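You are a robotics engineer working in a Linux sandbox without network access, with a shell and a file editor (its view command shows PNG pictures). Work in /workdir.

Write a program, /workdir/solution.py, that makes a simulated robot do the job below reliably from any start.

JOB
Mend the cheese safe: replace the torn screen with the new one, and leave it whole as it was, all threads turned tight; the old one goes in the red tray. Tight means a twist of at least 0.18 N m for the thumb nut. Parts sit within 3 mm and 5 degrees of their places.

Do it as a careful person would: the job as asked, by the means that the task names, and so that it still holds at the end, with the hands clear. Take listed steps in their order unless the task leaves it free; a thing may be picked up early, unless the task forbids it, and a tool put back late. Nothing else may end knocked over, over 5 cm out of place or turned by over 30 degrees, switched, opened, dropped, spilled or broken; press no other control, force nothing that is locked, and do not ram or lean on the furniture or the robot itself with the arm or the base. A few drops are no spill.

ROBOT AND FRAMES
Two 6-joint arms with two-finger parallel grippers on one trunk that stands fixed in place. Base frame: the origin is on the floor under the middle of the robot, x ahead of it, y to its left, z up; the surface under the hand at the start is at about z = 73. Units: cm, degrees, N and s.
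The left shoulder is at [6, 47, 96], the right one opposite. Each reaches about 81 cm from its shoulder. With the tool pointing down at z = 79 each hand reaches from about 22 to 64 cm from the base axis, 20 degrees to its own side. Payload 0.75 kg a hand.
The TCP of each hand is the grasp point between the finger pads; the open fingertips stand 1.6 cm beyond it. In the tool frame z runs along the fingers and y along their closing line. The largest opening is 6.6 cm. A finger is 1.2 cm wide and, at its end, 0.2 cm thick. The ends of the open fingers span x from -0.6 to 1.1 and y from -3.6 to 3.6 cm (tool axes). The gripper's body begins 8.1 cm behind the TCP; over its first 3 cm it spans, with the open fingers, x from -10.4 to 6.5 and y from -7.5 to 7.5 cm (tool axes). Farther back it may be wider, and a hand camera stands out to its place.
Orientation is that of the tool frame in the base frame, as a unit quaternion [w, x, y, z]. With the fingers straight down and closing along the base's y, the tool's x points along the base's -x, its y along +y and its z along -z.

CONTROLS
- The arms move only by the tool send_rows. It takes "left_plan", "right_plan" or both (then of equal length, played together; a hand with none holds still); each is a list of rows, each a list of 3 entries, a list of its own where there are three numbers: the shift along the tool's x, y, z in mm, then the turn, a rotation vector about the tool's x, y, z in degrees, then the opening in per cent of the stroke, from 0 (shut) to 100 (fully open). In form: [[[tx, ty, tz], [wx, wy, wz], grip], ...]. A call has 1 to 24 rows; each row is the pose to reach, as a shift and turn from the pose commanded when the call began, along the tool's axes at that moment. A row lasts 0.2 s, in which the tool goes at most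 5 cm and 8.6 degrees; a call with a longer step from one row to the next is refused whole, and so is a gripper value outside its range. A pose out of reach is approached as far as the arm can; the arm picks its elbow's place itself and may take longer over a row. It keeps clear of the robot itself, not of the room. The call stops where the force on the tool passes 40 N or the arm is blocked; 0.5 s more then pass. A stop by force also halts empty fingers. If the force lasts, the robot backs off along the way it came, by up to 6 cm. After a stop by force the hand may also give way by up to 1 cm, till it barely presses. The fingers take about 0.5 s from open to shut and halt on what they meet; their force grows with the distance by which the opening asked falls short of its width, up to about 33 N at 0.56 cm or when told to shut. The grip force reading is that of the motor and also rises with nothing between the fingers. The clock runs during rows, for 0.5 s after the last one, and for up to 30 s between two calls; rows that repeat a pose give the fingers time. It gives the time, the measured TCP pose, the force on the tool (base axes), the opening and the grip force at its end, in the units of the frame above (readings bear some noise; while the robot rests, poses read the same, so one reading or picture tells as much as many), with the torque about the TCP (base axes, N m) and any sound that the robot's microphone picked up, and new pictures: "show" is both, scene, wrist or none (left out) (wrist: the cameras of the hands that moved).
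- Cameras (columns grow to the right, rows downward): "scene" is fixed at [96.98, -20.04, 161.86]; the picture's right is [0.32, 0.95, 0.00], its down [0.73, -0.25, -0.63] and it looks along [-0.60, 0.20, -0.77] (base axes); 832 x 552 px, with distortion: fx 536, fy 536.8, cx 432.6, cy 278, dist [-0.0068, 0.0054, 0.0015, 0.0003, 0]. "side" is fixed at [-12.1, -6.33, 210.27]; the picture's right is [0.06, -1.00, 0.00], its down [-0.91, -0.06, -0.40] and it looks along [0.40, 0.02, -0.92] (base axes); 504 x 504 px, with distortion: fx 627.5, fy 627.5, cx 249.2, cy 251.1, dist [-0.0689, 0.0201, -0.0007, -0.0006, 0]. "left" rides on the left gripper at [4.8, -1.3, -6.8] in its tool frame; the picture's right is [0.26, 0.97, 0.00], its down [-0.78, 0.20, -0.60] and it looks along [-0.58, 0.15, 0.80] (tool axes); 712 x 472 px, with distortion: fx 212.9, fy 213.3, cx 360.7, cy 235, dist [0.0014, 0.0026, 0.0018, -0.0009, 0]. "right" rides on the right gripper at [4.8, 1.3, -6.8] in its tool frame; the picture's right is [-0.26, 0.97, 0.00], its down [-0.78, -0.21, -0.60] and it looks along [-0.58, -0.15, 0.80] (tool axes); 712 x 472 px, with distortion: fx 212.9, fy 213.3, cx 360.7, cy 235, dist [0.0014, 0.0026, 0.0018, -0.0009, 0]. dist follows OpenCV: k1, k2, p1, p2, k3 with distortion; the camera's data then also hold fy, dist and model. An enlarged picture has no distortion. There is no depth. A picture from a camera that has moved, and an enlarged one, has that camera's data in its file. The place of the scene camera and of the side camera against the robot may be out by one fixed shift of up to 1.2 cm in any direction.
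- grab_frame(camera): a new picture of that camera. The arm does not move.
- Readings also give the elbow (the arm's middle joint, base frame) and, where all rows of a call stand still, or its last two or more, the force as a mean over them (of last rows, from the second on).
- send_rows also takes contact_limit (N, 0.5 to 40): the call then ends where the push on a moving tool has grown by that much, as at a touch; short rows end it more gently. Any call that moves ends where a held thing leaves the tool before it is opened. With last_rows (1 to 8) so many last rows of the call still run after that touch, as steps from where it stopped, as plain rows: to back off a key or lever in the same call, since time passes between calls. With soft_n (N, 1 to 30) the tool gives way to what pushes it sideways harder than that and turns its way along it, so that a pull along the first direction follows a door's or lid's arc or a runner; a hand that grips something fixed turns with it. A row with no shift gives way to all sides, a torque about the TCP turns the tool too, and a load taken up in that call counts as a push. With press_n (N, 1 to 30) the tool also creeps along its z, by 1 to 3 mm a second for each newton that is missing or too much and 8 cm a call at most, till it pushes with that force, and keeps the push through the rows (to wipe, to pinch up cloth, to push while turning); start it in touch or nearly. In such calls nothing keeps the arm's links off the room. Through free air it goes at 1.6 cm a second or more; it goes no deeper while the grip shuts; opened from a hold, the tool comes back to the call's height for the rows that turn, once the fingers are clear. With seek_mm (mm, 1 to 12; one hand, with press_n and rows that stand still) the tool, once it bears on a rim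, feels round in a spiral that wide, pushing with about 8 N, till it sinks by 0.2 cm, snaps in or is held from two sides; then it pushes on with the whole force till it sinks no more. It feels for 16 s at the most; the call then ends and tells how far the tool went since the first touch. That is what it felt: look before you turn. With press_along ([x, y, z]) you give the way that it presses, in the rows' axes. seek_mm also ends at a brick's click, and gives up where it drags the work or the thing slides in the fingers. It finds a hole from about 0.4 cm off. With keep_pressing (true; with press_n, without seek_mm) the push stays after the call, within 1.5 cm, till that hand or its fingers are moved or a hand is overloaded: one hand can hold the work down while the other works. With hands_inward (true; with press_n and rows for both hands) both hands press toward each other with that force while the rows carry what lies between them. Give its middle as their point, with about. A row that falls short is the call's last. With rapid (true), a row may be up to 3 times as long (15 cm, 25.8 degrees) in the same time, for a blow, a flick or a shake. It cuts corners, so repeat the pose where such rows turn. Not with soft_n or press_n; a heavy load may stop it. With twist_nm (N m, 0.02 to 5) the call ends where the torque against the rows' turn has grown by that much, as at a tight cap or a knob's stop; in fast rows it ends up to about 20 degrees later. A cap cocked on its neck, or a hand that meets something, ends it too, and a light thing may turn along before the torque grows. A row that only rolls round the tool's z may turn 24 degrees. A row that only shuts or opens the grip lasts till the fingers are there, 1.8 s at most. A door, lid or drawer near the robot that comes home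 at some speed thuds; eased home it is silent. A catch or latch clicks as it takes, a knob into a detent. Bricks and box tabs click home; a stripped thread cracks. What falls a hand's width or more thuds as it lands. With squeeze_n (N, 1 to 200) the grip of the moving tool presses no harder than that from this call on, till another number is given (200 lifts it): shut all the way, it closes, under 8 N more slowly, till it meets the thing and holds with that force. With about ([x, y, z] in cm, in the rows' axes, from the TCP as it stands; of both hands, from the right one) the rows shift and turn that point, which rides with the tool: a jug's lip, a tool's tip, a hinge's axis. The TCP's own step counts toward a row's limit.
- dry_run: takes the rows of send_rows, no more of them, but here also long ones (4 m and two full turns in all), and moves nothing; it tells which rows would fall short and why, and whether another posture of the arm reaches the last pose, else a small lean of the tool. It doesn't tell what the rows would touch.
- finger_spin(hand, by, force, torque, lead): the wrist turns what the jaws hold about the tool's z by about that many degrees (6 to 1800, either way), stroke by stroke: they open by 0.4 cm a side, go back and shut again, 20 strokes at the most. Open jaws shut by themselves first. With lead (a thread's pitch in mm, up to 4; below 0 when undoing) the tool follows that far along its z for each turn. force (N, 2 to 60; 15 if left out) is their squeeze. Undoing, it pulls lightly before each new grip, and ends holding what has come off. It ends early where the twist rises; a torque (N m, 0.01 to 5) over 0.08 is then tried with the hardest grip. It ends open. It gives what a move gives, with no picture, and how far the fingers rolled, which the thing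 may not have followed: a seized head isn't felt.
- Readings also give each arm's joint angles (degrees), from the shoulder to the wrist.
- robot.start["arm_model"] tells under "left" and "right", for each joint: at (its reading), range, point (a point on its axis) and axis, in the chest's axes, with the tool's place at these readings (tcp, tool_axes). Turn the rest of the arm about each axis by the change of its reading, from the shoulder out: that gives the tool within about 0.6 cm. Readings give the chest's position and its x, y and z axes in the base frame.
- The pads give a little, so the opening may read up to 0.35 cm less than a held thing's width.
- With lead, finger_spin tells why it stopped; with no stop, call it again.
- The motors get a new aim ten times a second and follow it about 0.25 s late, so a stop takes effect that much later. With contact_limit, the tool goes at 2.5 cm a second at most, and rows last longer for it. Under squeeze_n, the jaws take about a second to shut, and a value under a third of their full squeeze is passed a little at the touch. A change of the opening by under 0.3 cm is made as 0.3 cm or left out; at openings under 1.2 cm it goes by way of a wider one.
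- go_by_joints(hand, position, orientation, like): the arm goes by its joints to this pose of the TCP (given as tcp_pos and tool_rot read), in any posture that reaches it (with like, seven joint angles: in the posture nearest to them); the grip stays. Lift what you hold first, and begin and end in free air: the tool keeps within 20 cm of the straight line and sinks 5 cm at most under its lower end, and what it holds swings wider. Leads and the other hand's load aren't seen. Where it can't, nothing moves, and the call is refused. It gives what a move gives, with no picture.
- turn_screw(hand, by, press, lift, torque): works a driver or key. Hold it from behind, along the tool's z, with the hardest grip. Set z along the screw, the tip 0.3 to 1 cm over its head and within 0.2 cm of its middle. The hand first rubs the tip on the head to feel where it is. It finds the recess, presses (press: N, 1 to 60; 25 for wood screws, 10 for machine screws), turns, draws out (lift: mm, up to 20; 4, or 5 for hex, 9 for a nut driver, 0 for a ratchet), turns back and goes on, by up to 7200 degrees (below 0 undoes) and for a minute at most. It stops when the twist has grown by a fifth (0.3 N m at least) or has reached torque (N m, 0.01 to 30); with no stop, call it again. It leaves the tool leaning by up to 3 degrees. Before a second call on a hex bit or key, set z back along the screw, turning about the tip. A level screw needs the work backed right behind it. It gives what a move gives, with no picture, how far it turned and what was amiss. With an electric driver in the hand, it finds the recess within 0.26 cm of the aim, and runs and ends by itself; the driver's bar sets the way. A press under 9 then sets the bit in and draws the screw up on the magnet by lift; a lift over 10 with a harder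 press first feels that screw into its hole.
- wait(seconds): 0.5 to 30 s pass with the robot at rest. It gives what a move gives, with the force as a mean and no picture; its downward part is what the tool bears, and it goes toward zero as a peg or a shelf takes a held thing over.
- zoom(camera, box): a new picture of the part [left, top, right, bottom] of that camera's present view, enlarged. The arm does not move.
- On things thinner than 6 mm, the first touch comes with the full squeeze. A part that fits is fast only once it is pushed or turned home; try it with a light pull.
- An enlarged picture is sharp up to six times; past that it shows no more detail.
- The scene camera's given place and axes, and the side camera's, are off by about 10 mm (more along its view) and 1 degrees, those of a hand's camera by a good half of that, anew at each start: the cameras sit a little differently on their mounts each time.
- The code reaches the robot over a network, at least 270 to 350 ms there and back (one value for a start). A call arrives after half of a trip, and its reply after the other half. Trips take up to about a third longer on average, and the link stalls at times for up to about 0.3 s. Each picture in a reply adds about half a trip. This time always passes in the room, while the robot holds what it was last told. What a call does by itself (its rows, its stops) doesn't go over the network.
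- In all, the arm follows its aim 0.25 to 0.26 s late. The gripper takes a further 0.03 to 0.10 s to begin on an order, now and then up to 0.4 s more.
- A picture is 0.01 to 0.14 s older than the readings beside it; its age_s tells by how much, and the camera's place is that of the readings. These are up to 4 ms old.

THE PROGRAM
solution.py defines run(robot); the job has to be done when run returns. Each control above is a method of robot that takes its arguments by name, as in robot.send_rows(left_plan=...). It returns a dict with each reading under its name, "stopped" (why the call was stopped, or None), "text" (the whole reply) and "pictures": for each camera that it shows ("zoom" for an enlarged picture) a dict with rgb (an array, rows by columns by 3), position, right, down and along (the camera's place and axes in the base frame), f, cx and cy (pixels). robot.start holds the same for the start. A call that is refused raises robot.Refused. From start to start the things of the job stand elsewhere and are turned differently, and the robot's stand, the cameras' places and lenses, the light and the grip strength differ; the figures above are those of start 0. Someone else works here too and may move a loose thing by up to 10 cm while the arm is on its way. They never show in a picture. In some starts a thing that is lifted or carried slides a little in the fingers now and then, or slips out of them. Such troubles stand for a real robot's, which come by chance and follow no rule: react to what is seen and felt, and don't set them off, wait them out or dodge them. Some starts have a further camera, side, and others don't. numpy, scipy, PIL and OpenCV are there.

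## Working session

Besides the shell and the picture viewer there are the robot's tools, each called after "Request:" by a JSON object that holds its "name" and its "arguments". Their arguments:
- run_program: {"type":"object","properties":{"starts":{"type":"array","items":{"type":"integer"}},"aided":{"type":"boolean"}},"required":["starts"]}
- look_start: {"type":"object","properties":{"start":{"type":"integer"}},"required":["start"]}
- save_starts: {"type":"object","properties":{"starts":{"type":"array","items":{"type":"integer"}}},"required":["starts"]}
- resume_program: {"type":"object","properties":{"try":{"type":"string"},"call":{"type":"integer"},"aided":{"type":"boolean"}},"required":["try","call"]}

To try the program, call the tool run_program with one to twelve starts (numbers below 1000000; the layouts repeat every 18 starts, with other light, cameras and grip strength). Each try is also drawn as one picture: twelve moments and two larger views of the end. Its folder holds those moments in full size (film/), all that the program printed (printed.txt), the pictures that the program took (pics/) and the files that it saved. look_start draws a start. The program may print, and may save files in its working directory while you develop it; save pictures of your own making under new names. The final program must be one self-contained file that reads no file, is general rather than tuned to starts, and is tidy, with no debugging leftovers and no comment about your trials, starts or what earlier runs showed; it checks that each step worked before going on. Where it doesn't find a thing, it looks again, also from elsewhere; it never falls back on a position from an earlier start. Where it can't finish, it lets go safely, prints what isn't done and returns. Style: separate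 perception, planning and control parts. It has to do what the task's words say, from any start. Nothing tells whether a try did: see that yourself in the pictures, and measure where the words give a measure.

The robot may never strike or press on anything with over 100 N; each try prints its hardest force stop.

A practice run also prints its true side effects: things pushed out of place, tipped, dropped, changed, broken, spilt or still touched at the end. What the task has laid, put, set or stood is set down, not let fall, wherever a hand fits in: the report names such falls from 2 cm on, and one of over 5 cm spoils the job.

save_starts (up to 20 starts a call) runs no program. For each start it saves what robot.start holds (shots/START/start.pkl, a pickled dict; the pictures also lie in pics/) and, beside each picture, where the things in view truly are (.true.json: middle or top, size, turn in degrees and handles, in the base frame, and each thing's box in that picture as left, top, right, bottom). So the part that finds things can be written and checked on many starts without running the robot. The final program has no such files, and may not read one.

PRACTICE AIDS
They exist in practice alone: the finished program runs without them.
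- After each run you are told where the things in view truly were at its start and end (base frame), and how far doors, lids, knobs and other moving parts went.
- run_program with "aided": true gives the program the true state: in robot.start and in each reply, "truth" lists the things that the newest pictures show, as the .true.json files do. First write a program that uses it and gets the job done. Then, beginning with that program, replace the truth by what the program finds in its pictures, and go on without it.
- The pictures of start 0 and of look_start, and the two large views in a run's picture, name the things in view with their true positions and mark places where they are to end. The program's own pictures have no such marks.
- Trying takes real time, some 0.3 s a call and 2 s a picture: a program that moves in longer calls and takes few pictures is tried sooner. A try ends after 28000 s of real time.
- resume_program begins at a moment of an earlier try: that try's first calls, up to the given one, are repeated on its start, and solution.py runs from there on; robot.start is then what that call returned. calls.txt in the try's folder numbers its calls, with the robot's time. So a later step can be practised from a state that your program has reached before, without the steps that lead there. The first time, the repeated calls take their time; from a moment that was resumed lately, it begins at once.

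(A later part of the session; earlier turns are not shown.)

```bash
cd /workdir && cat src/f_plan.py
```

```text
# ======================================================================== planning

class Bulk:
    """Placed solids, merged for quick distance tests."""

    def __init__(self, placed):
        pairs = [(pose, solid) for pose, solids in placed for solid in solids]
        self.points = np.vstack([apply(pose, solid.wire) for pose, solid in pairs]).astype(np.float32)
        most = max(len(solid.planes) for _, solid in pairs)
        self.planes = np.stack([np.resize(solid.planes, (most, 4)) @ inv(pose) for pose, solid in pairs], 1)

    def distance(self, pose, points):
        """A lower bound on the distance to points that are given in a frame at `pose`."""
        planes = (self.planes @ pose).astype(np.float32)
        return float((planes[..., :3] @ points.T + planes[..., 3:]).max(0).min())

    def gap(self, pose, other):
        """How far this bulk, put at `pose`, stays from another."""
        return min(other.distance(pose, self.points), self.distance(inv(pose), other.points))


def upright_grip(height, deep, yaw, lean):
    """A hand's pose on an upright part: the pads at `height`, the fingertips `deep` below that."""
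    aside, corner = abs(lean) / 140, 0.78 if lean > 0 else -0.23
    reach = (deep - (corner - aside) * np.sin(np.radians(lean))) / np.cos(np.radians(lean))
    return frame(pointing(yaw, lean), (0, 0, height)) @ shift(-aside, 0, reach - FINGER_END)


def nut_grip(yaw, lean, raised=0.0):
    return upright_grip(NUT_MIDDLE, 0.7 + np.clip(raised, 0, 0.3), yaw, lean)


def lying_nut_grip(nut, yaw, lean):
    """A hand's pose on a nut, however that lies."""
    return shift(*apply(nut, (0, 0, NUT_MIDDLE))) @ upright_grip(0, 0.6 if tilt(nut) < 135 else 0.35, yaw, lean)


def knob_grip(yaw, lean):
    return upright_grip(KNOB_MIDDLE, 1.1, yaw, lean)


def bar_grip(along, lean, roll):
    """A hand's pose on a screen's top bar."""
    return frame(pointing(90, lean) @ rot_z(roll), (0, along, SCREEN_TALL - 0.75)) @ shift(z=1.25 - FINGER_END)


SIDE_GRIPS = [frame(rot([90 * way, 0, 0]), (0, 0, SCREEN_TALL / 2)) @ shift(z=SCREEN_HALF - SCREEN_TALL)
              @ bar_grip(0, 0, roll) for way in (-1, 1) for roll in (0, 180)]


# How a part is felt into place: the two ends that have to enter, how far they are swept across and along the line
# between them, how far the first is drawn in along that line, how much higher the second is held meanwhile, and how
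# far off in x and y an end may seem that truly is in. A nut's two ends are as good as one.
Fitting = namedtuple("Fitting", "ends across along inset rake slack")
NUT_FITTING = Fitting(np.array([(0, y, 0) for y in span(0.01)]), 0.27, 0.27, 0, 0, (0.45, 0.45))
ROOF_FITTING = Fitting(np.array([(*stud[:2, 3], 0) for stud in STUDS]), 0.28, 0.28, 0, 1.1, (0.7, 0.7))
SCREEN_FITTING = Fitting(np.array([(0, y, 0) for y in span(SCREEN_HALF)]), 0.35, 0, 0.22, 1.1, (0.33, 0.55))


def with_ends(fitting, offsets):
    """The pose that shifts a part's two ends by the given offsets."""
    half = fitting.ends[0]
    return frame(rot(np.degrees(np.cross(half, offsets[0] - offsets[1])) / (2 * half @ half)), np.mean(offsets, 0))


def sweep(fitting, lead, entered, height, count):
    """Row by row, the offsets of a part's ends while the leading end, or after it the other, is swept at a height.

    The sweeps begin at another side each time, and grow wider when many have been needed.
    """
    along = fitting.ends[lead] / norm(fitting.ends[lead])
    across, rows = np.cross(along, UP), np.minimum(np.arange(1, 23), 20)[:, None]
    swell = np.minimum(1, 1.2 * np.sin(rows * np.pi / 20))
    x, y = np.clip(count / 12 + 0.6, 1, 1.6) * swell * [wave(0.8 * rows + 2.1 * count) for wave in (np.sin, np.cos)]
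    if entered:
        both = (0.6 * fitting.along * y + 0.8 * fitting.inset * np.minimum(1, 2 * swell)) * along
        ends = [both - 0.6 * UP, both + 1.15 * fitting.across * x * across + height * UP]
    else:
        both = fitting.across * x * across + (fitting.along * y - fitting.inset) * along + height * UP
        ends = [both, both + fitting.rake * UP]
    return np.roll(np.stack(ends, 1), lead, 1)


def raised(pose, *heights):
    return [shift(z=height) @ pose for height in heights]


def longest_run(flags):
    """The slice of the longest run of true values."""
    edges = np.flatnonzero(np.diff(np.r_[0, flags, 0].astype(int))).reshape(-1, 2)
    return slice(*max(edges, key=np.ptp, default=(0, 0)))


Strokes = namedtuple("Strokes", "side lean yaws helper")
# Where a screen stands: the poses that it may have, its lift, what is around it, and the reach that is to be spared.
Stand = namedtuple("Stand", "poses lift around spare")


class Planner:
    """Chooses grips, places and routes that the arms can reach without meeting anything."""
    REACH, LIFT = 59.3, 3.6

    def __init__(self, world):
        self.world = world
        self.bare, self.setbacks = None, 0

    def bearing(self, side, point):
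        return heading(point - self.world.arms[side].shoulder)

    def by_distance(self, point):
        """The arms, the nearer one first."""
        return sorted(self.world.arms, key=lambda side: norm(point - self.world.arms[side].shoulder))

    def posture(self, side, pose, spare=0.0):
        """The joint angles for a pose, or None where the arm cannot take it well, with some reach to spare."""
        arm = self.world.arms[side]
        if not 22 < arm.stretch(pose) < self.REACH - spare:
            return None
        joints = arm.posture(pose)
        within = (joints > arm.limits[:, 0] + 8) & (joints < arm.limits[:, 1] - 8)
        return joints if within.all() and joints[4] > 18 and abs(joints[3]) < 100 else None

    def reaches(self, side, poses, spare=0.0):
        """Whether an arm can go through the poses without turning its wrist round."""
        postures = []
        for pose in poses:
            postures.append(self.posture(side, pose, spare))
            if postures[-1] is None or abs(postures[-1] - postures[0]).max() > 120:
                return False
        return True

    def body(self, side):
        """A hand with what it holds, in its tool frame."""
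        world = self.world
        return Bulk([(world.within(side, name), world.shape(name).bulk) for name in [side, *world.held(side)]])

    def room(self, side, without=()):
        """All that a hand must keep clear of."""
        world = self.world
        names = {*world.things, *world.arms} - {side, *world.held(side), *without}
        return Bulk([(np.eye(4), [ROBOT_BEAM])] + [(world.pose(name), world.shape(name).bulk) for name in names])

    def fits(self, side, poses, body, room, margin):
        return self.reaches(side, poses) and all(body.gap(pose, room) > margin for pose in poses)

    # -------------------------------------------------------------------- routes and views

    def overhead(self, side, pose, height):
        """A pose raised to some height, and drawn in towards the shoulder as far as that takes."""
        inward = rot_z(self.bearing(side, pose[:3, 3])) @ (-1, 0, 0)
        pose = shift(z=max(height - pose[2, 3], 0)) @ pose
        for _ in range(20):
            if self.world.arms[side].stretch(pose) < self.REACH - 0.5:
                break
            pose = shift(*inward) @ pose
        return pose

    def swung(self, side, pose, spare, most):
        """A pose, swung about the pads' closing line as far as it takes to bring it within reach."""
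        poses = (pose @ PADS @ frame(rot([0, way * angle, 0])) @ inv(PADS) for angle in range(most) for way in (-1, 1))
        return next((each for each in poses if self.world.arms[side].stretch(each) < self.REACH - spare), pose)

    def joint_path(self, side, stops):
        arm = self.world.arms[side]
        path = []
        for a, b in zip(stops, stops[1:]):
            first, last = arm.inverse(a), arm.inverse(b)
            count = int(max(abs(last - first).max() / 6, norm(b[:3, 3] - a[:3, 3]) / 3)) + 1
            path += [arm.forward(joints) for joints in np.linspace(first, last, count + 1)[1:]]
        return path

    def route(self, side, target, margin=3.0):
        """Poses from where a hand is to `target`: directly if that is clear, else by a detour, or None."""
        start, body, room = self.world.pose(side), self.body(side), self.room(side)
        arm, ends = self.world.arms[side], [(pose[:3, 3], body.gap(pose, room)) for pose in (start, target)]

        def shortfall(pose):
            wanted = min(margin, *(gap - 0.2 + 0.15 * norm(pose[:3, 3] - point) for point, gap in ends))
            return (wanted - body.gap(pose, room)) / max(wanted, 0.3)

        out, back = (self.overhead(side, pose @ shift(z=-9), 0) for pose in (start, target))
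        detours = [[], [back], [out], [out, back]]
        for height in (97, 102, 107, 112, 117):
            up, over = self.overhead(side, start, height), self.overhead(side, target, height)
            detours += [[up], [over], [up, over]]
        detours += [[first, self.rest(side), last] for first, last in product((out, up), (back, over))]
        tried = []
        for detour in detours:
            if not all(arm.manages(stop, arm.posture(stop) - (0, 0, 0, 0, 4, 0)) for stop in detour):
                continue
            path = self.joint_path(side, [start, *detour, target])
            tried.append((max(map(shortfall, path)), path))
            if tried[-1][0] <= 0:
                break
        worst, path = min(tried, key=lambda entry: entry[0])
        return path if worst < 0.55 else None

    def way_out(self, side):
        """The nearest pose above a hand that is well clear of everything."""
        pose, body, room = self.world.pose(side), self.body(side), self.room(side)
        ways = [self.overhead(side, self.swung(side, way, 0.5, 25), 0) for way in raised(pose, *range(0, 17, 2))]
        return next((way for way in ways if body.gap(way, room) > 2), ways[2])

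    def rest(self, side, swing=0):
        """A pose out of the other arm's way, from which the hand's camera overlooks the table."""
        shoulder = self.world.arms[side].shoulder
        way = (swing - 25) * np.sign(shoulder[1])
        return frame(pointing(way, 15), shoulder + rot_z(way) @ (24, 0, 14))

    def view(self, side, target, distance, bearings=None, leans=range(10, 61, 5), rolls=(0,)):
        """The route to the first clear pose that points the hand at `target`, or None."""
        body, room = self.body(side), self.room(side)
        for bearing, lean, roll in product(bearings or [self.bearing(side, target)], leans, rolls):
            pose = frame(pointing(bearing, lean) @ rot_z(roll), target) @ shift(z=-distance)
            path = self.fits(side, [pose], body, room, 2.5) and self.route(side, pose)
            if path:
                return path
        return None

    # -------------------------------------------------------------------- nuts and roof

    def strokes(self, nut):
        """Which hand turns a nut, how it leans, through which headings, and where the other holds the roof."""
        best = max((self.strokes_by(side, nut) for side in OTHER), key=lambda plan: len(plan.yaws) - plan.lean / 8)
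        if len(best.yaws) < 6:
            raise Trouble(f"neither hand has room to turn {nut}")
        return best

    def strokes_by(self, side, nut):
        place, body = shift(*self.world.pose(nut)[:3, 3]), Bulk([(np.eye(4), hand(4.0).bulk)])
        safe, room = Bulk([(self.world.pose("safe"), ROOFED_SAFE.bulk)]), self.room(side, (nut, "safe", *OTHER))

        def clear(pose):
            return self.reaches(side, raised(pose, 0, 1)) and body.gap(pose, safe) > 0.3 and body.gap(pose, room) > 1.5

        yaws = self.bearing(side, place[:3, 3]) + np.arange(-150, 151, 4)
        sweeps = {lean: yaws[longest_run([clear(place @ nut_grip(yaw, lean)) for yaw in yaws])]
                  for lean in range(0, 43, 6)}
        lean = max(sweeps, key=lambda lean: len(sweeps[lean]) - lean / 6)
        yaws, best = sweeps[lean], Strokes(side, lean, [], None)
        for helper in self.steadying(OTHER[side], place[:3, 3]):
            other = Bulk([(helper, hand(0.0).bulk)])
            free = yaws[longest_run([body.gap(place @ nut_grip(yaw, lean), other) > 2.2 for yaw in yaws])]
            if len(free) > 1.1 * len(best.yaws):
                best = Strokes(side, lean, free, inv(self.world.pose("safe")) @ helper)
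            if len(best.yaws) >= 0.9 * len(yaws):
                break
        return best

    def steadying(self, side, away_from):
        """Poses in which shut fingers touch the roof, those far from a point first."""
        body, room = Bulk([(np.eye(4), hand(0.0).bulk)]), self.room(side, OTHER)
        points = sorted(apply(self.world.pose("safe"), ring(6.8, ROOF_TOP)), key=lambda point: -norm(point - away_from))
        for point, lean, swing in product(points[:11], (45, 58, 30), (0, -30, 30)):
            pose = frame(pointing(self.bearing(side, point) + swing, lean), point) @ shift(-0.78, 0, -FINGER_END)
            if self.reaches(side, raised(pose, -1, 4)) and body.gap(shift(z=0.8) @ pose, room) > 0.7:
                yield pose

    def upright_hold(self, grip, name, goal, without=()):
        """An arm, its grip's yaw and lean for lifting a round part, and the place that `goal` finds for that grip.

        Returns None if there is no such grip.
        """
        place, body = self.world.pose(name), Bulk([(np.eye(4), hand(4.5).bulk)])
        rooms = {side: self.room(side, (name, self.world.root(name), "table", *OTHER, *without)) for side in OTHER}
        swings = [*np.roll((0, -25, 25), self.setbacks), -50, 50, -75, 75]
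        for spare, lean, side, swing in product((3, 1.5, 0), range(0, 43, 6), self.by_distance(place[:3, 3]), swings):
            yaw = self.bearing(side, place[:3, 3]) + swing
            poses = raised(unturned(place) @ grip(yaw, lean), 0, self.LIFT)
            if self.reaches(side, poses, spare) and self.fits(side, poses, body, rooms[side], 1.5):
                found = goal(side, inv(place) @ poses[0], spare)
                if found is not None:
                    return side, yaw, lean, found
        return None

    def righting(self, nut):
        """How to take up a nut that lies awkwardly and leave it handy, as near upright as one turn of the hand can.

        Returns an arm, its grip's yaw and lean, and the place.
        """
        pose, body, options = self.world.pose(nut), Bulk([(np.eye(4), hand(3.8).bulk)]), []
        if 20 < tilt(pose) < 160:
            ways = [(heading(pose[:3, 2]), tilt(pose)), (heading(pose[:3, 2]) + 180, -tilt(pose))]
        else:
            ways = list(product(range(0, 360, 20), (180, -180) if tilt(pose) > 90 else (0,)))
        for side in OTHER:
            room = self.room(side, (nut, *OTHER))
            for (yaw, slant), lean in product(ways, range(-30, 49, 6)):
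                taking, last = lying_nut_grip(pose, yaw, lean), np.clip(lean + slant, -30, 48)
                if self.fits(side, raised(taking, 0, self.LIFT), body, room, 0):
                    cost = max(abs(slant + lean - last), 10) + (abs(lean) + abs(last)) / 30
                    options.append((cost - 3 * min(body.gap(shift(z=1) @ taking, room), 1), side, yaw, lean, last))
        for _, side, yaw, lean, last in sorted(options)[:30]:
            rest = resting(NUT.solids, rot([0, lean - last, 0]) @ rot_z(-yaw) @ pose[:3, :3])
            place = self.parking(side, nut, inv(pose) @ lying_nut_grip(pose, yaw, lean), rest)
            if place is not None:
                return side, yaw, lean, place
        raise Trouble(f"neither hand can take the {nut}")

    def setting(self, side, grip, places, lift, without, spare):
        """The first of some places at which a hand can put down what it holds by `grip`."""
        body, room = Bulk([(np.eye(4), hand(4.5).bulk)]), self.room(side, (*without, OTHER[side]))
        return next((place for place in places if self.reaches(side, raised(place @ grip, lift), spare)
                     and self.fits(side, raised(place @ grip, 0, lift), body, room, 0.25)), None)

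    def spots(self, side, facing, half):
        """Places on the bare table for a square of some half width: first those handy, inland and near the safe."""
        offsets = GRID - self.world.arms[side].shoulder[:2]
        bearings, reach = np.degrees(np.arctan2(offsets[..., 1], offsets[..., 0])), norm(offsets, axis=-1)
        merit = np.minimum(inland(self.bare), 14) / 4 - norm(GRID - self.world.pose("safe")[:2, 3], axis=-1) / 10
        merit -= abs(reach - 44) / 12 + np.maximum(reach - 55, 0) / 2
        bare, spots = np.pad(self.bare, 20), []
        for yaw in range(0, 360, 15):
            cells = np.round(apply(frame(rot_z(yaw)), ring(half, 0, 6) + ring(half / 2, 0))[:, :2] + 20).astype(int)
            free = np.min([bare[x:x + len(GRID), y:y + GRID.shape[1]] for x, y in cells], 0)
            swing = wrap(yaw + facing - bearings)
            score = merit + np.minimum(free, 5) - abs(swing) / 50
            usable = (free > 1.9) & (abs(swing) < 80) & (reach < 75)
            spots += [(score[x, y], *GRID[x, y], yaw) for x, y in np.argwhere(usable) if x % 2 == y % 2 == 0]
        return [frame(rot_z(yaw), (x, y, 0)) for _, x, y, yaw in sorted(spots, reverse=True)]

    def parking(self, side, name, grip, rest=np.eye(4)):
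        """A place on the bare table for a thing that is held by `grip`, or None. A wide thing may overhang a little."""
        half = extent(self.world.shape(name))[0]
        body = Bulk([(rest, self.world.shape(name).bulk), (rest @ grip, hand(4.5).bulk)])
        room = self.room(side, (name, "table", OTHER[side]))
        if body.points[:, 2].min() < -0.3:
            return None
        for share, margin in ((1, 3), (0.8, 2.5), (0.65, 1.8)):
            for spot in self.spots(side, heading((rest @ grip)[:3, 1]) - 90, share * half):
                place = self.world.pose("table") @ spot
                if self.reaches(side, raised(place @ rest @ grip, 0, 8)) and body.gap(place, room) > margin:
                    return place @ rest
        return None

    # -------------------------------------------------------------------- screens

    def screen_hold(self, side, stands):
        """The plainest grip on a screen's top bar with which an arm can lift it out of each of some stands, or None."""
        body, found = Bulk([(np.eye(4), hand(2.5).bulk)]), []
        grips = product(np.arange(-4, 4.1, 1), range(-60, 61, 5), (0, 180))
        for cost, *way in sorted((4 * abs(along) + abs(lean), along, lean, roll) for along, lean, roll in grips):
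            if found and cost > found[0][0]:
                break
            grip = bar_grip(*way)
            poses = [self.pose_in(side, stand, grip, body) for stand in stands]
            if all(pose is not None for pose in poses):
                twist = max(abs(self.posture(side, pose @ grip)[5]) for pose in poses)
                found = sorted(found + [(cost + twist / 12, grip)], key=lambda entry: entry[0])
        return found[0][1] if found else None

    def pose_in(self, side, stand, grip, body):
        """The first of a stand's poses that an arm manages with a screen in some grip."""
        return next((pose for pose in stand.poses if self.reaches(side, raised(pose @ grip, stand.lift, 0), stand.spare)
                     and body.gap(pose @ grip, stand.around) > 0.5), None)

    def slot_stand(self, slot, turns=(0,), short=0.0, spare=0.0):
        """One of the safe's slots as a stand, in which the screen is held `short` of its seat."""
        safe, others = self.world.pose("safe"), ("safe", "torn screen", "new screen", *OTHER)
        screens = [part for other in range(4) if other != slot for part in moved(SCREEN.bulk, SLOTS[other])]
        around = Bulk([(safe, SAFE_FRAME + screens)] + [(self.world.pose(name), self.world.shape(name).bulk)
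                                                        for name in self.world.things if name not in others])
        poses = [safe @ SLOTS[slot] @ frame(rot_z(turn), (0, 0, short)) for turn in turns]
        return Stand(poses, SCREEN_LIFT - short, around, spare)

    def entry_stands(self, slot):
        """Ways of putting a screen into a slot, the easiest first."""
        for short, spare in ((0, 2.7), (0, 1.5), (0.7, 2.7), (0, 0.5), (0.7, 0.5), (1.4, 1.5), (1.4, 0), (2.5, 0)):
            yield self.slot_stand(slot, (0, 180), short, spare)

    def entry_hold(self, slot, name, sides):
        """An arm and a grip that can put a screen into a slot, and take it from the holder if it stands there."""
        pose = self.world.pose(name)
        for stand, side in product(self.entry_stands(slot), sides):
            holder = [Stand([pose], 3, self.room(side, (name, OTHER[side])), 0)] * (self.world.root(name) == "holder")
            grip = self.screen_hold(side, holder + [stand])
            if grip is not None:
                return side, grip
        raise Trouble("neither hand can bring the new screen to the safe")

    def entry(self, slot, side, grip):
        """The pose on the safe down to which an arm can slide a screen that it holds by `grip`, or None."""
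        body = Bulk([(np.eye(4), hand(2.5).bulk)])
        if grip[2, 3] > SCREEN_TALL - 2:
            for stand in self.entry_stands(slot):
                pose = self.pose_in(side, stand._replace(spare=stand.spare - 0.4), grip, body)
                if pose is not None:
                    return inv(self.world.pose("safe")) @ pose
        return None

    def handover(self, giver, grip, grips):
        """A screen's pose between the hands, and the one of some grips in which the other hand takes it there."""
        taker, body = OTHER[giver], Bulk([(np.eye(4), hand(4.0).bulk)])
        loaded, room = self.body(giver), self.room(giver, OTHER)
        grips = [each for each in grips if body.gap(each, Bulk([(grip, hand(4.0).bulk)])) > 2]
        turns = [way * turn for turn in (45, 30, 60, 90, 135, 120, 150, 0, 180) for way in (1, -1)]
        for pitch, x, y, z, turn, yaw in product((0, 40, -40, 90, -90), (36, 42, 30), (0, -6, 6), (105, 109), turns,
                                                 (0, 180)):
            screen = frame(rot([0, pitch, 0]) @ rot_z(yaw) @ rot([turn, 0, 0]), (x, y, z)) @ shift(z=-SCREEN_TALL / 2)
            if self.fits(giver, [screen @ grip, screen @ grip @ shift(z=-5)], loaded, room, 3):
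                for each in grips:
                    taking = screen @ each
                    if (self.fits(taker, [taking, taking @ shift(z=-7)], body, room, 3)
                            and abs(self.posture(taker, taking)[5]) < 100):
                        return screen, each
        raise Trouble("the hands cannot pass the screen to each other")

    def laying(self, side, grip):
        """How a hand that holds a screen by its side lays it in the tray, or None if it cannot.

        Returns the poses that bring the screen's far edge in and stand it on the tray's floor, and those in which
        the open hand lets the near edge down on its lower finger and draws that finger out.
        """
        tray, body = self.world.pose("tray"), Bulk([(np.eye(4), hand(4.0).bulk)])
        room, length = self.room(side, ("tray", "table", OTHER[side])), 2 * SCREEN_HALF
        askew = min((inv(plain) @ grip for plain in SIDE_GRIPS), key=lambda pose: norm(turn_of(pose)))
        if norm(askew[:3, 3]) > 3:
            return None
        facing = self.bearing(side, tray[:3, 3]) - heading(tray[:3, 0])
        ways = sorted(range(0, 360, 90), key=lambda way: abs(wrap(way - facing)))
        far = (0, 0, length - 2 + FINGER_END)
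        for share, way, slope, roll in product((1, 0.6, 0.2), ways, (55, 50, 60, 45, 65), (90, -90)):
            hinge = tray @ frame(rot_z(way)) @ shift(TRAY_INSIDE - 0.6, 0, TRAY_FLOOR)

            def leaning(angle, gap):
                edge = hinge @ frame(rot([0, angle, 0])) @ shift(-length) @ frame(rot([0, -angle, 0]))
                return edge @ frame(pointing(0, 90 - slope)) @ shift(-gap / 2, 0, 2 - FINGER_END) @ frame(rot_z(roll))

            def backed(pose, back, up):
                return shift(*hinge[:3, :3] @ (-back, 0, up)) @ pose

            standing = leaning(slope, SCREEN_THICK) @ frame(rot(share * turn_of(askew)), far)
            standing = standing @ shift(*-apply(inv(askew), far))
            entry = [backed(standing, *step) for step in ((1.5, 5), (1.5, 0.8), (0, 0.6), (0, -0.1))]
            lowest = np.degrees(np.arcsin((0.4 + 2 * np.sin(np.radians(slope))) / length))
            path = [leaning(angle, 4.0) for angle in np.linspace(slope - 7, lowest, 14)]
            path += [backed(path[-1], 0.25 * step, 0.04 * step) for step in range(1, 7)]
            path += [path[-1] @ shift(z=-depth) for depth in (0.5, 1.5, 3, 5, 7)]
            if self.fits(side, entry + path[::4], body, room, 2):
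                return entry, path
        return None
```

```bash
cd /workdir && cat src/g_control.py src/h_crew.py
```

```text
# ======================================================================== control

class Stopped(Trouble):
    """The robot ended a move early."""


class Arm:
    """Takes one hand to true poses, making up for its joints' offsets, sag and friction.

    A joint comes to rest at its aim, plus its sag, less what it sticks. The sag, the sticking and the pose that
    the robot takes as commanded are only roughly known, and are learnt from every move through free air.
    """
    STICK = np.array([0.2, 0.7, 0.48, 0.11, 0.1, 0.26])
    SAG_DOUBT = np.full(6, 0.22)

    def __init__(self, robot, world, side):
        self.robot, self.world, self.side, self.kinematics = robot, world, side, world.arms[side]
        self.habits, self.grip, self.loaded, self.partner = Belief(), 100.0, False, None
        self.habits.reset("sag", self.SAG_DOUBT)
        self.habits.reset("stick", 0.2 * self.STICK)
        self.take_in(robot.start)
        self.guess_command()

    def take_in(self, reply):
        self.reply = reply
        joints = self.reading("joint angles")[Kinematics.JOINTS]
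        self.world.moved_to(self.side, self.kinematics.refined(joints, self.reading("tcp_pos")))
        self.world.openings[self.side] = self.opening

    def reading(self, name):
        return np.array(self.reply[f"{self.side}_{name}"])

    @property
    def pose(self):
        return self.world.pose(self.side)

    @property
    def joints(self):
        return self.world.joints[self.side]

    @property
    def opening(self):
        return float(self.reading("opening"))

    @property
    def empty(self):
        return self.opening < 0.15

    @property
    def twist(self):
        """The torque that the wrist's last joint bears, with its friction."""
        return -float(self.reading("wrist_torque") @ self.pose[:3, 2])

    @property
    def stick(self):
        return self.STICK + self.habits.of("stick")

    def guess_command(self):
        """Begin anew from the readings, where the robot has moved the commanded pose by itself."""
        self.command, self.way = self.kinematics.forward(self.joints - self.kinematics.sag(self.joints)), np.zeros(6)
        self.pivot = shift(*self.command[:3, 3])
        self.habits.reset("command", (0.4, 0.4, 0.6, 0.6, 0.6, 0.6))

    def learn(self, travel):
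        keep = np.full(6, np.exp(-abs(travel).max() / 12))
        self.habits.fade("sag", keep, self.SAG_DOUBT)
        self.habits.fade("stick", keep ** 0.25, 0.2 * self.STICK)
        self.habits.loosen("command", np.full(6, 0.015))
        tool, jacobian = self.kinematics.jacobian(self.joints)
        levers = np.eye(6)
        levers[:3, 3:] = np.radians(np.cross(np.eye(3), tool[:3, 3] - self.pivot[:3, 3])).T
        sag = self.kinematics.sag(self.joints) + self.habits.of("sag")
        miss = self.joints - (self.kinematics.inverse(self.command) + sag - self.way * self.stick)
        noise = np.where((abs(travel) > 0.03) & (abs(self.way) > 0.9), 0.18, 0.1 + 3 * self.STICK)
        self.habits.measure(np.hstack([np.eye(6), -np.diag(self.way), np.linalg.solve(jacobian, levers)]), miss, noise)
        self.command = self.pivot @ nudge(self.habits.of("command")) @ inv(self.pivot) @ self.command
        self.habits.mean[self.habits.slots["command"]] = 0

    def send(self, commands, grips=None, free=True, **options):
        """Play commanded poses as rows. `free` tells that the hand touches nothing fixed."""
        grips, before = [self.grip] * len(commands) if grips is None else grips, self.joints
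        for first in range(0, len(commands), 24):
            batch = list(zip(commands, grips))[first:first + 24]
            steps = [step_of(inv(self.command) @ command) for command, _ in batch]
            rows = [[(10 * step[:3]).tolist(), step[3:].tolist(), float(grip)] for step, (_, grip) in zip(steps, batch)]
            try:
                self.take_in(self.robot.send_rows(**{self.side + "_plan": rows}, **options))
            except self.robot.Refused as refusal:
                raise Trouble(f"the robot refused a move: {refusal}") from refusal
            self.command, self.grip = batch[-1]
            if self.reply["stopped"]:
                self.partner.take_in(self.reply)
                for arm in (self, self.partner):
                    arm.guess_command()
                raise Stopped(f"the {self.side} arm {self.reply['stopped']}")
            if self.loaded and self.empty:
                raise Stopped(f"the {self.side} hand has lost what it held")
        if free and abs(self.joints - before).max() > 0.1:
            self.learn(self.joints - before)

    def joints_for(self, pose):
        """The readings that the joints give when the hand truly is at `pose`."""
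        return self.kinematics.inverse(pose) - self.world.offsets(self.side)

    def rows_to(self, last, command, widest=8.4):
        step = step_of(inv(last) @ command)
        count = int(max(norm(step[:3]) / 4.8, norm(step[3:]) / widest)) + 1
        return [blend(last, command, (row + 1) / count) for row in range(count)]

    def commands_for(self, poses, widest=8.4):
        """The commands that take the hand through true poses, each joint led by what it sticks."""
        commands, joints = [self.command], self.joints
        for pose in poses:
            ahead = self.joints_for(pose)
            if not self.kinematics.manages(pose, ahead):
                raise Trouble(f"the {self.side} arm cannot take the pose that is needed")
            self.way, joints = np.clip(self.way + 8 * (ahead - joints), -1, 1), ahead
            sag = self.kinematics.sag(ahead) + self.habits.of("sag") * np.exp(-abs(ahead - self.joints).max() / 12)
            commands += self.rows_to(commands[-1], self.kinematics.forward(ahead - sag + self.way * self.stick), widest)
        return commands[1:]

    def follow(self, poses, **options):
        """Go through poses, easing into the last one."""
        before = poses[-2] if len(poses) > 1 else self.pose
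        if norm(step_of(inv(before) @ poses[-1]) / (1, 1, 1, 3, 3, 3)) > 0.8:
            poses = poses[:-1] + [blend(before, poses[-1], share) for share in (0.55, 0.88, 1)]
        self.send(self.commands_for(poses), **options)

    def go(self, pose, pace=2.0, **options):
        """A straight move, at `pace` cm a row at the most."""
        start = self.pose
        step = step_of(inv(start) @ pose)
        count = int(max(norm(step[:3]) / pace, norm(step[3:]) / 6.8)) + 1
        self.follow([blend(start, pose, (row + 1) / count) for row in range(count)], **options)

    def rise(self, height, pace=2.0, **options):
        self.go(shift(z=height) @ self.pose, pace, **options)

    def draw_up(self, height, pace):
        """Lift something out of its seat, making up for its weight."""
        target = shift(z=height) @ self.pose
        self.go(target, pace, free=False)
        self.settle(target, 0.3, 0.25)

    def settle(self, pose, across=0.07, upright=0.15, rounds=5):
        """Correct what friction has left of a move through free air."""
        for _ in range(rounds):
            error = pose[:3, 3] - self.pose[:3, 3]
            if norm(error[:2]) < across and abs(error[2]) < upright and norm(turn_of(pose @ inv(self.pose))) < 0.7:
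                break
            short = self.joints_for(pose) - self.joints
            short *= abs(short) > 0.05
            way = np.where(short, np.sign(short), self.way)
            aim = self.kinematics.inverse(self.command) + 0.9 * short + 0.8 * (way - self.way) * self.stick
            self.way = way
            self.send(self.rows_to(self.command, self.kinematics.forward(aim)), free=False)

    def make_up(self, aim, borne=0.0):
        """Lead the next moves by most of what the hand has missed a pose by, but for the height that it is borne up."""
        miss = self.joints - self.joints_for(shift(z=borne) @ aim)
        self.habits.mean[self.habits.slots["sag"]] += 0.7 * np.clip(miss, -1.5, 1.5)

    def open_to(self, opening):
        grip, self.loaded = min(100.0, 100 * opening / WIDEST), False
        if abs(grip - self.grip) > 1:
            self.send([self.command], [grip], free=False)

    def shut(self):
        self.send([self.command] * 3, [0.0] * 3, free=False)


class Moved(Trouble):
    """A thing is not where it was last seen."""

    def __init__(self, name):
        super().__init__(f"the {name} is not where it was")
        self.name = name


class Crew:
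    """Both arms with their eyes: getting about, finding things, taking them and putting them down."""
    AWAY = shift(z=-100)
    DRAGGED = (1.3, 1.3, 1.3, 8, 8, 8)

    def __init__(self, robot):
        self.robot, self.world = robot, World(robot.start)
        self.plan = Planner(self.world)
        self.arms = {side: Arm(robot, self.world, side) for side in OTHER}
        self.watchers = []
        for side, arm in self.arms.items():
            arm.partner = self.arms[OTHER[side]]

    def look(self, camera):
        return self.world.picture(camera, self.robot.grab_frame(camera=camera)["pictures"][camera])

    def travel(self, side, pose):
        if norm(step_of(inv(pose) @ self.arms[side].pose) / (1, 1, 1, 4, 4, 4)) > 1.5:
            path = self.plan.route(side, pose)
            if path is None:
                raise Trouble(f"there is no clear way for the {side} arm")
            self.arms[side].follow(path)

    def retire(self, *sides, swing=0):
        """Bring hands to rest, the empty ones wide open, so that their cameras see the most."""
        for side in sides or OTHER:
            self.travel(side, self.plan.rest(side, swing))
            if not self.arms[side].loaded:
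                self.arms[side].open_to(WIDEST)

    def withdraw(self, side):
        """Let go of anything that is not being carried, and draw the hand up clear of everything."""
        arm = self.arms[side]
        if not arm.loaded and arm.grip == 0 and not arm.empty:
            arm.open_to(arm.opening + 1.5)
        way = self.plan.way_out(side)
        if norm(way[:3, 3] - arm.pose[:3, 3]) > 1:
            arm.go(way, 0.7, free=False)

    def regard(self, side, target, distance, **ways):
        """Point a hand's camera at a place. Returns its picture, or None if the arm cannot get there."""
        path = self.plan.view(side, target, distance, **ways)
        if path is None:
            return None
        self.arms[side].follow(path)
        return self.look(side)

    # -------------------------------------------------------------------- finding things

    def survey(self, swing=0):
        """Pictures of the whole table from all cameras."""
        self.retire(swing=swing)
        return [Survey(self.world, self.look(camera)) for camera in self.world.cameras]

    def find(self, name, shape, areas, spread=on_table(2, 5), hints=()):
        """Search for a thing at any hinted places, then in the areas that are given for some levels."""
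        self.world.put(name, "table", self.AWAY, np.zeros(6), shape)
        if any(self.inspect(name, place, spread) for place in hints):
            return
        for swing in (0, 25, -25):
            for place in likely_places(self.survey(swing), shape, areas)[:3]:
                if self.inspect(name, place, spread):
                    return
                areas = {level: area & ~near(place[:3, 3], 3) for level, area in areas.items()}
        raise Trouble(f"the {name} was not found")

    def views(self, name):
        """Pictures of a thing from close by, from one side after another."""
        world, (half, height) = self.world, extent(self.world.shape(name))
        leans = np.roll(range(10, 61, 5), -4 * (world.shape(name) is NUT))
        for swing in (0, 40, -40, 75):
            pose = world.pose(name)
            middle = apply(pose, (0, 0, height * (0.85 if tilt(pose) < 20 else 0.5)))
            sides = sorted(self.plan.by_distance(middle), key=lambda side: self.arms[side].loaded)
            for side, distance in product(sides, (8, 14, 24)):
                self.retire(OTHER[side])
                bearings = [self.plan.bearing(side, middle) + turn for turn in (swing, -swing, swing / 2, 0)]
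                picture = self.regard(side, middle, distance + half, bearings=bearings, leans=leans)
                if picture:
                    yield picture
                    break

    def inspect(self, name, place, spread):
        """Whether a thing is at or near a place. It has to lie the same way in two views in a row.

        A nut, or the safe with its nuts, also fits well in wrong poses, so all of their poses are compared.
        """
        world, shape, level, before = self.world, self.world.shape(name), place[2, 3], None
        enough = 1.0 if shape is NUT or shape is SHUT_SAFE else 0.7
        world.put(name, "table", place @ shape.rests[0], spread)
        for picture in self.views(name):
            if before is None:
                places = [Survey(world, picture, name).best_place(shape, near(place[:3, 3], 12), level)[1], place]
                world.put(name, "table", places[0] @ shape.rests[0], spread)
                if picture.camera not in world.gains:
                    world.balance(picture)
            else:
                places = [footing(before, shape, level)]
            places = [world.landed(each, name) for each in places]
            guesses = [("table", each @ rest, spread, shape, each, True) for each in places for rest in shape.rests]
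            seen, = world.choose(name, [picture], [(True,)] * (before is not None) + guesses, enough)
            if not seen or seen.share < 0.6:
                break
            if before is not None and alike(before, world.within("table", name), shape):
                return True
            before = world.within("table", name)
        world.put(name, "table", self.AWAY, np.zeros(6))
        return False

    def confirm(self, picture, name):
        """Make sure that a thing is where it should be, or at least the safe that holds it."""
        root, seen = self.world.root(name), self.world.recheck(picture, name)
        if not (seen[-1] or (root == "safe" and seen[0] and seen[0].count > 80)):
            raise Moved(root)

    # -------------------------------------------------------------------- taking and putting

    def approach(self, side, name, grip, opening):
        """Bring an open hand down round a thing. `grip` gives the hand's pose from the thing's."""
        arm = self.arms[side]

        def target(height=0.0):
            return shift(z=height) @ grip(self.world.pose(name))

        arm.open_to(opening)
        self.travel(side, self.plan.overhead(side, target(), target(7)[2, 3]))
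        self.confirm(self.look(side), name)
        arm.go(target(2.8), 1.5)
        self.confirm(self.look(side), name)
        arm.go(target(), 0.7)
        self.confirm(self.look(side), name)
        arm.settle(target(), 0.15, 0.15, 3)

    def grasp(self, side, name, width):
        arm = self.arms[side]
        arm.shut()
        NOTE("grasp", name, side, arm.opening, arm.reading("grip_force"))
        if not width - 0.45 < arm.opening < width + 0.25:
            arm.open_to(width + 2)
            raise Moved(name)
        arm.loaded = True
        self.world.hold(name, side, self.world.within(side, name), (0.15, 0.2, 0.15, 1.5, 1.5, 1.5))
        self.world.observe(self.look(side), name)
        self.world.belief.loosen(side + " play", World.JOINT_PLAY)

    def lift(self, side, name, grip, width):
        """Take a thing and lift it clear. `grip` gives the hand's pose from the thing's."""
        arm = self.arms[side]
        self.retire(OTHER[side])
        self.approach(side, name, grip, width + 2)
        self.grasp(side, name, width)
        arm.draw_up(Planner.LIFT, 0.4)
        self.feel(side, name)
        arm.go(self.plan.overhead(side, arm.pose, arm.pose[2, 3] + 2), 1.0)

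    def feel(self, side, name):
        """See how a held thing lies in the hand, a screen also from afar. Returns the hand's picture."""
        cameras = [side] + ["scene"] * (self.world.shape(name) is SCREEN)
        pictures = [self.look(camera) for camera in cameras]
        self.world.track_held(name, pictures)
        return pictures[0]

    def holding(self, side, name, place):
        """The hand's pose that puts what it holds at `place`."""
        return place @ self.world.within(name, side)

    def set_down(self, side, name, place):
        """Put what a hand holds on the table, and draw the hand up."""
        arm, world, shape = self.arms[side], self.world, self.world.shape(name)
        NOTE("park", name, place[:3, 3])
        self.retire(OTHER[side])
        self.travel(side, shift(z=6) @ self.holding(side, name, place))
        self.feel(side, name)
        arm.go(shift(z=1.2) @ self.holding(side, name, place), 1.2)
        self.feel(side, name)
        arm.go(shift(z=-0.15) @ self.holding(side, name, place), 0.3, free=False)
        place = footing(world.within("table", name), shape, 0)
        arm.open_to(arm.opening + 2)
        world.put(name, "table", place @ shape.rests[0], on_table(0.3, 2 * (shape is not NUT)), pivot=place)
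        arm.rise(6, 1.0)

    # -------------------------------------------------------------------- fitting things into the safe

    def watch(self, side, name):
        """See how a held thing stands on the safe, and return its pose there."""
        world, pictures = self.world, [self.look(camera) for camera in (side, *self.watchers)]
        for picture in pictures[:-1]:
            world.observe(picture, "safe")
        self.confirm(pictures[-1], "safe")
        world.track_held(name, pictures)
        for picture in pictures * (name + " stud" in world.things):
            world.observe(picture, name + " stud")
        return world.within("safe", name)

    def over_safe(self, side, name, place, height=0.0):
        """The hand's pose that puts what it holds at some height over a place on the safe."""
        return shift(z=height) @ self.holding(side, name, self.world.pose("safe") @ place)

    def present(self, side, name, place, outside=0.0):
        """Bring a held thing over a place on the safe, and the other hand to where it can look on."""
        world, watcher, half = self.world, OTHER[side], max(extent(self.world.shape(name))[0], 4)
        beside = shift(*outside * place[:2, 3] / max(norm(place[:2, 3]), 1)) @ place
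        above, self.watchers, change = self.over_safe(side, name, beside), [], self.plan.setbacks % 3
        self.retire(watcher)
        self.travel(side, self.plan.overhead(side, above, above[2, 3] + 3))
        self.feel(side, name)
        for swing in ((-35, 35), (25, -25), (-45, 15))[change]:
            middle = (world.pose("safe") @ place)[:3, 3] - (0, 0, 0.4 * half)
            bearings = [self.plan.bearing(watcher, middle) + turn for turn in (swing, swing / 2, 0)]
            path = self.plan.view(watcher, middle, 9 + 1.2 * half + 1.5 * change, bearings, (60, 50, 40))
            if path:
                self.arms[watcher].follow(path)
                self.watchers = [watcher]
                self.watch(side, name)
        for stop in (beside, place)[not outside:]:
            self.arms[side].go(self.over_safe(side, name, stop, 1.4), 0.6)
            self.watch(side, name)

    def coax(self, side, name, places):
        """Take a held thing through poses on the safe. Returns the hand's last aim."""
        poses = [self.plan.swung(side, self.over_safe(side, name, place), -0.8, 12) for place in places]
        self.arms[side].send(self.arms[side].commands_for(poses), free=False)
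        return poses[-1]

    def fit_in(self, side, name, mouth, fitting):
        """Feel a held part into the mouth of its place, one end after the other, each in ever lower sweeps."""
        def offsets():
            return apply(inv(mouth) @ self.world.within("safe", name), fitting.ends) - fitting.ends

        def within_reach(end):
            tilted = mouth @ with_ends(fitting, sweep(fitting, end, False, 0.6, 0)[-1])
            return self.plan.reaches(side, [self.over_safe(side, name, tilted)], spare=-0.4)

        heights, lead, entered, level = (0.6, 0.3, -0.1, -0.35, -0.55), self.plan.setbacks % 2, False, 0
        stood = self.world.pose("safe")
        for count in range(45):
            lead = next((end for end in (lead, 1 - lead) if entered or within_reach(end)), None)
            if lead is None:
                raise Trouble(f"the {name} lies too far askew in the hand")
            aims, first = sweep(fitting, lead, entered, heights[level], count), offsets()
            first[:, 2] = np.maximum(first[:, 2], aims[0, :, 2])
            aim = self.coax(side, name, [mouth @ with_ends(fitting, ends) for ends in (first, first, *aims)])
            self.watch(side, name)
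            height = offsets()[(lead + entered) % 2, 2]
            NOTE("felt", name, lead, entered, heights[level], (offsets() - aims[-1]).ravel())
            self.arms[side].make_up(aim, max(height - heights[level], 0) * (-0.28 < height < 0.25))
            NOTE("ends", offsets().ravel())
            low = offsets()[:, 2] < -0.28 + 0.13 * entered * (np.arange(2) == lead)
            astray = (abs(offsets()[:, :2]) > fitting.slack).any(1)
            inside = low & ~astray
            if inside.all():
                return
            if abs(offsets()).max() > 2.6 or norm(step_of(inv(stood) @ self.world.pose("safe")) / self.DRAGGED) > 1:
                break
            if inside.any() != entered or (low & astray).any():
                entered, level = inside.any(), int(not (low & astray).any())
            else:
                level = (level + 1) % len(heights)
                lead = lead if level else 1 - lead
            lead = int(inside.argmax()) if entered else lead
        raise Trouble(f"the {name} would not go into its place")

    def push_home(self, side, name, seat):
        """Slide a part that has entered its place down to its seat, in stages."""
        height = (inv(seat) @ self.world.within("safe", name))[2, 3]
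        stages = np.linspace(height, -0.3, int(height / 3.2) + 2)
        for top, bottom in zip(stages, stages[1:]):
            self.coax(side, name, raised(seat, *np.linspace(top, bottom, 10)[1:]))
            found = inv(seat) @ self.watch(side, name)
            NOTE("pushed", bottom, step_of(found), self.arms[side].reading("force"))
            if found[2, 3] > max(bottom + 0.9, 0.35):
                raise Trouble(f"the {name} has jammed")
```

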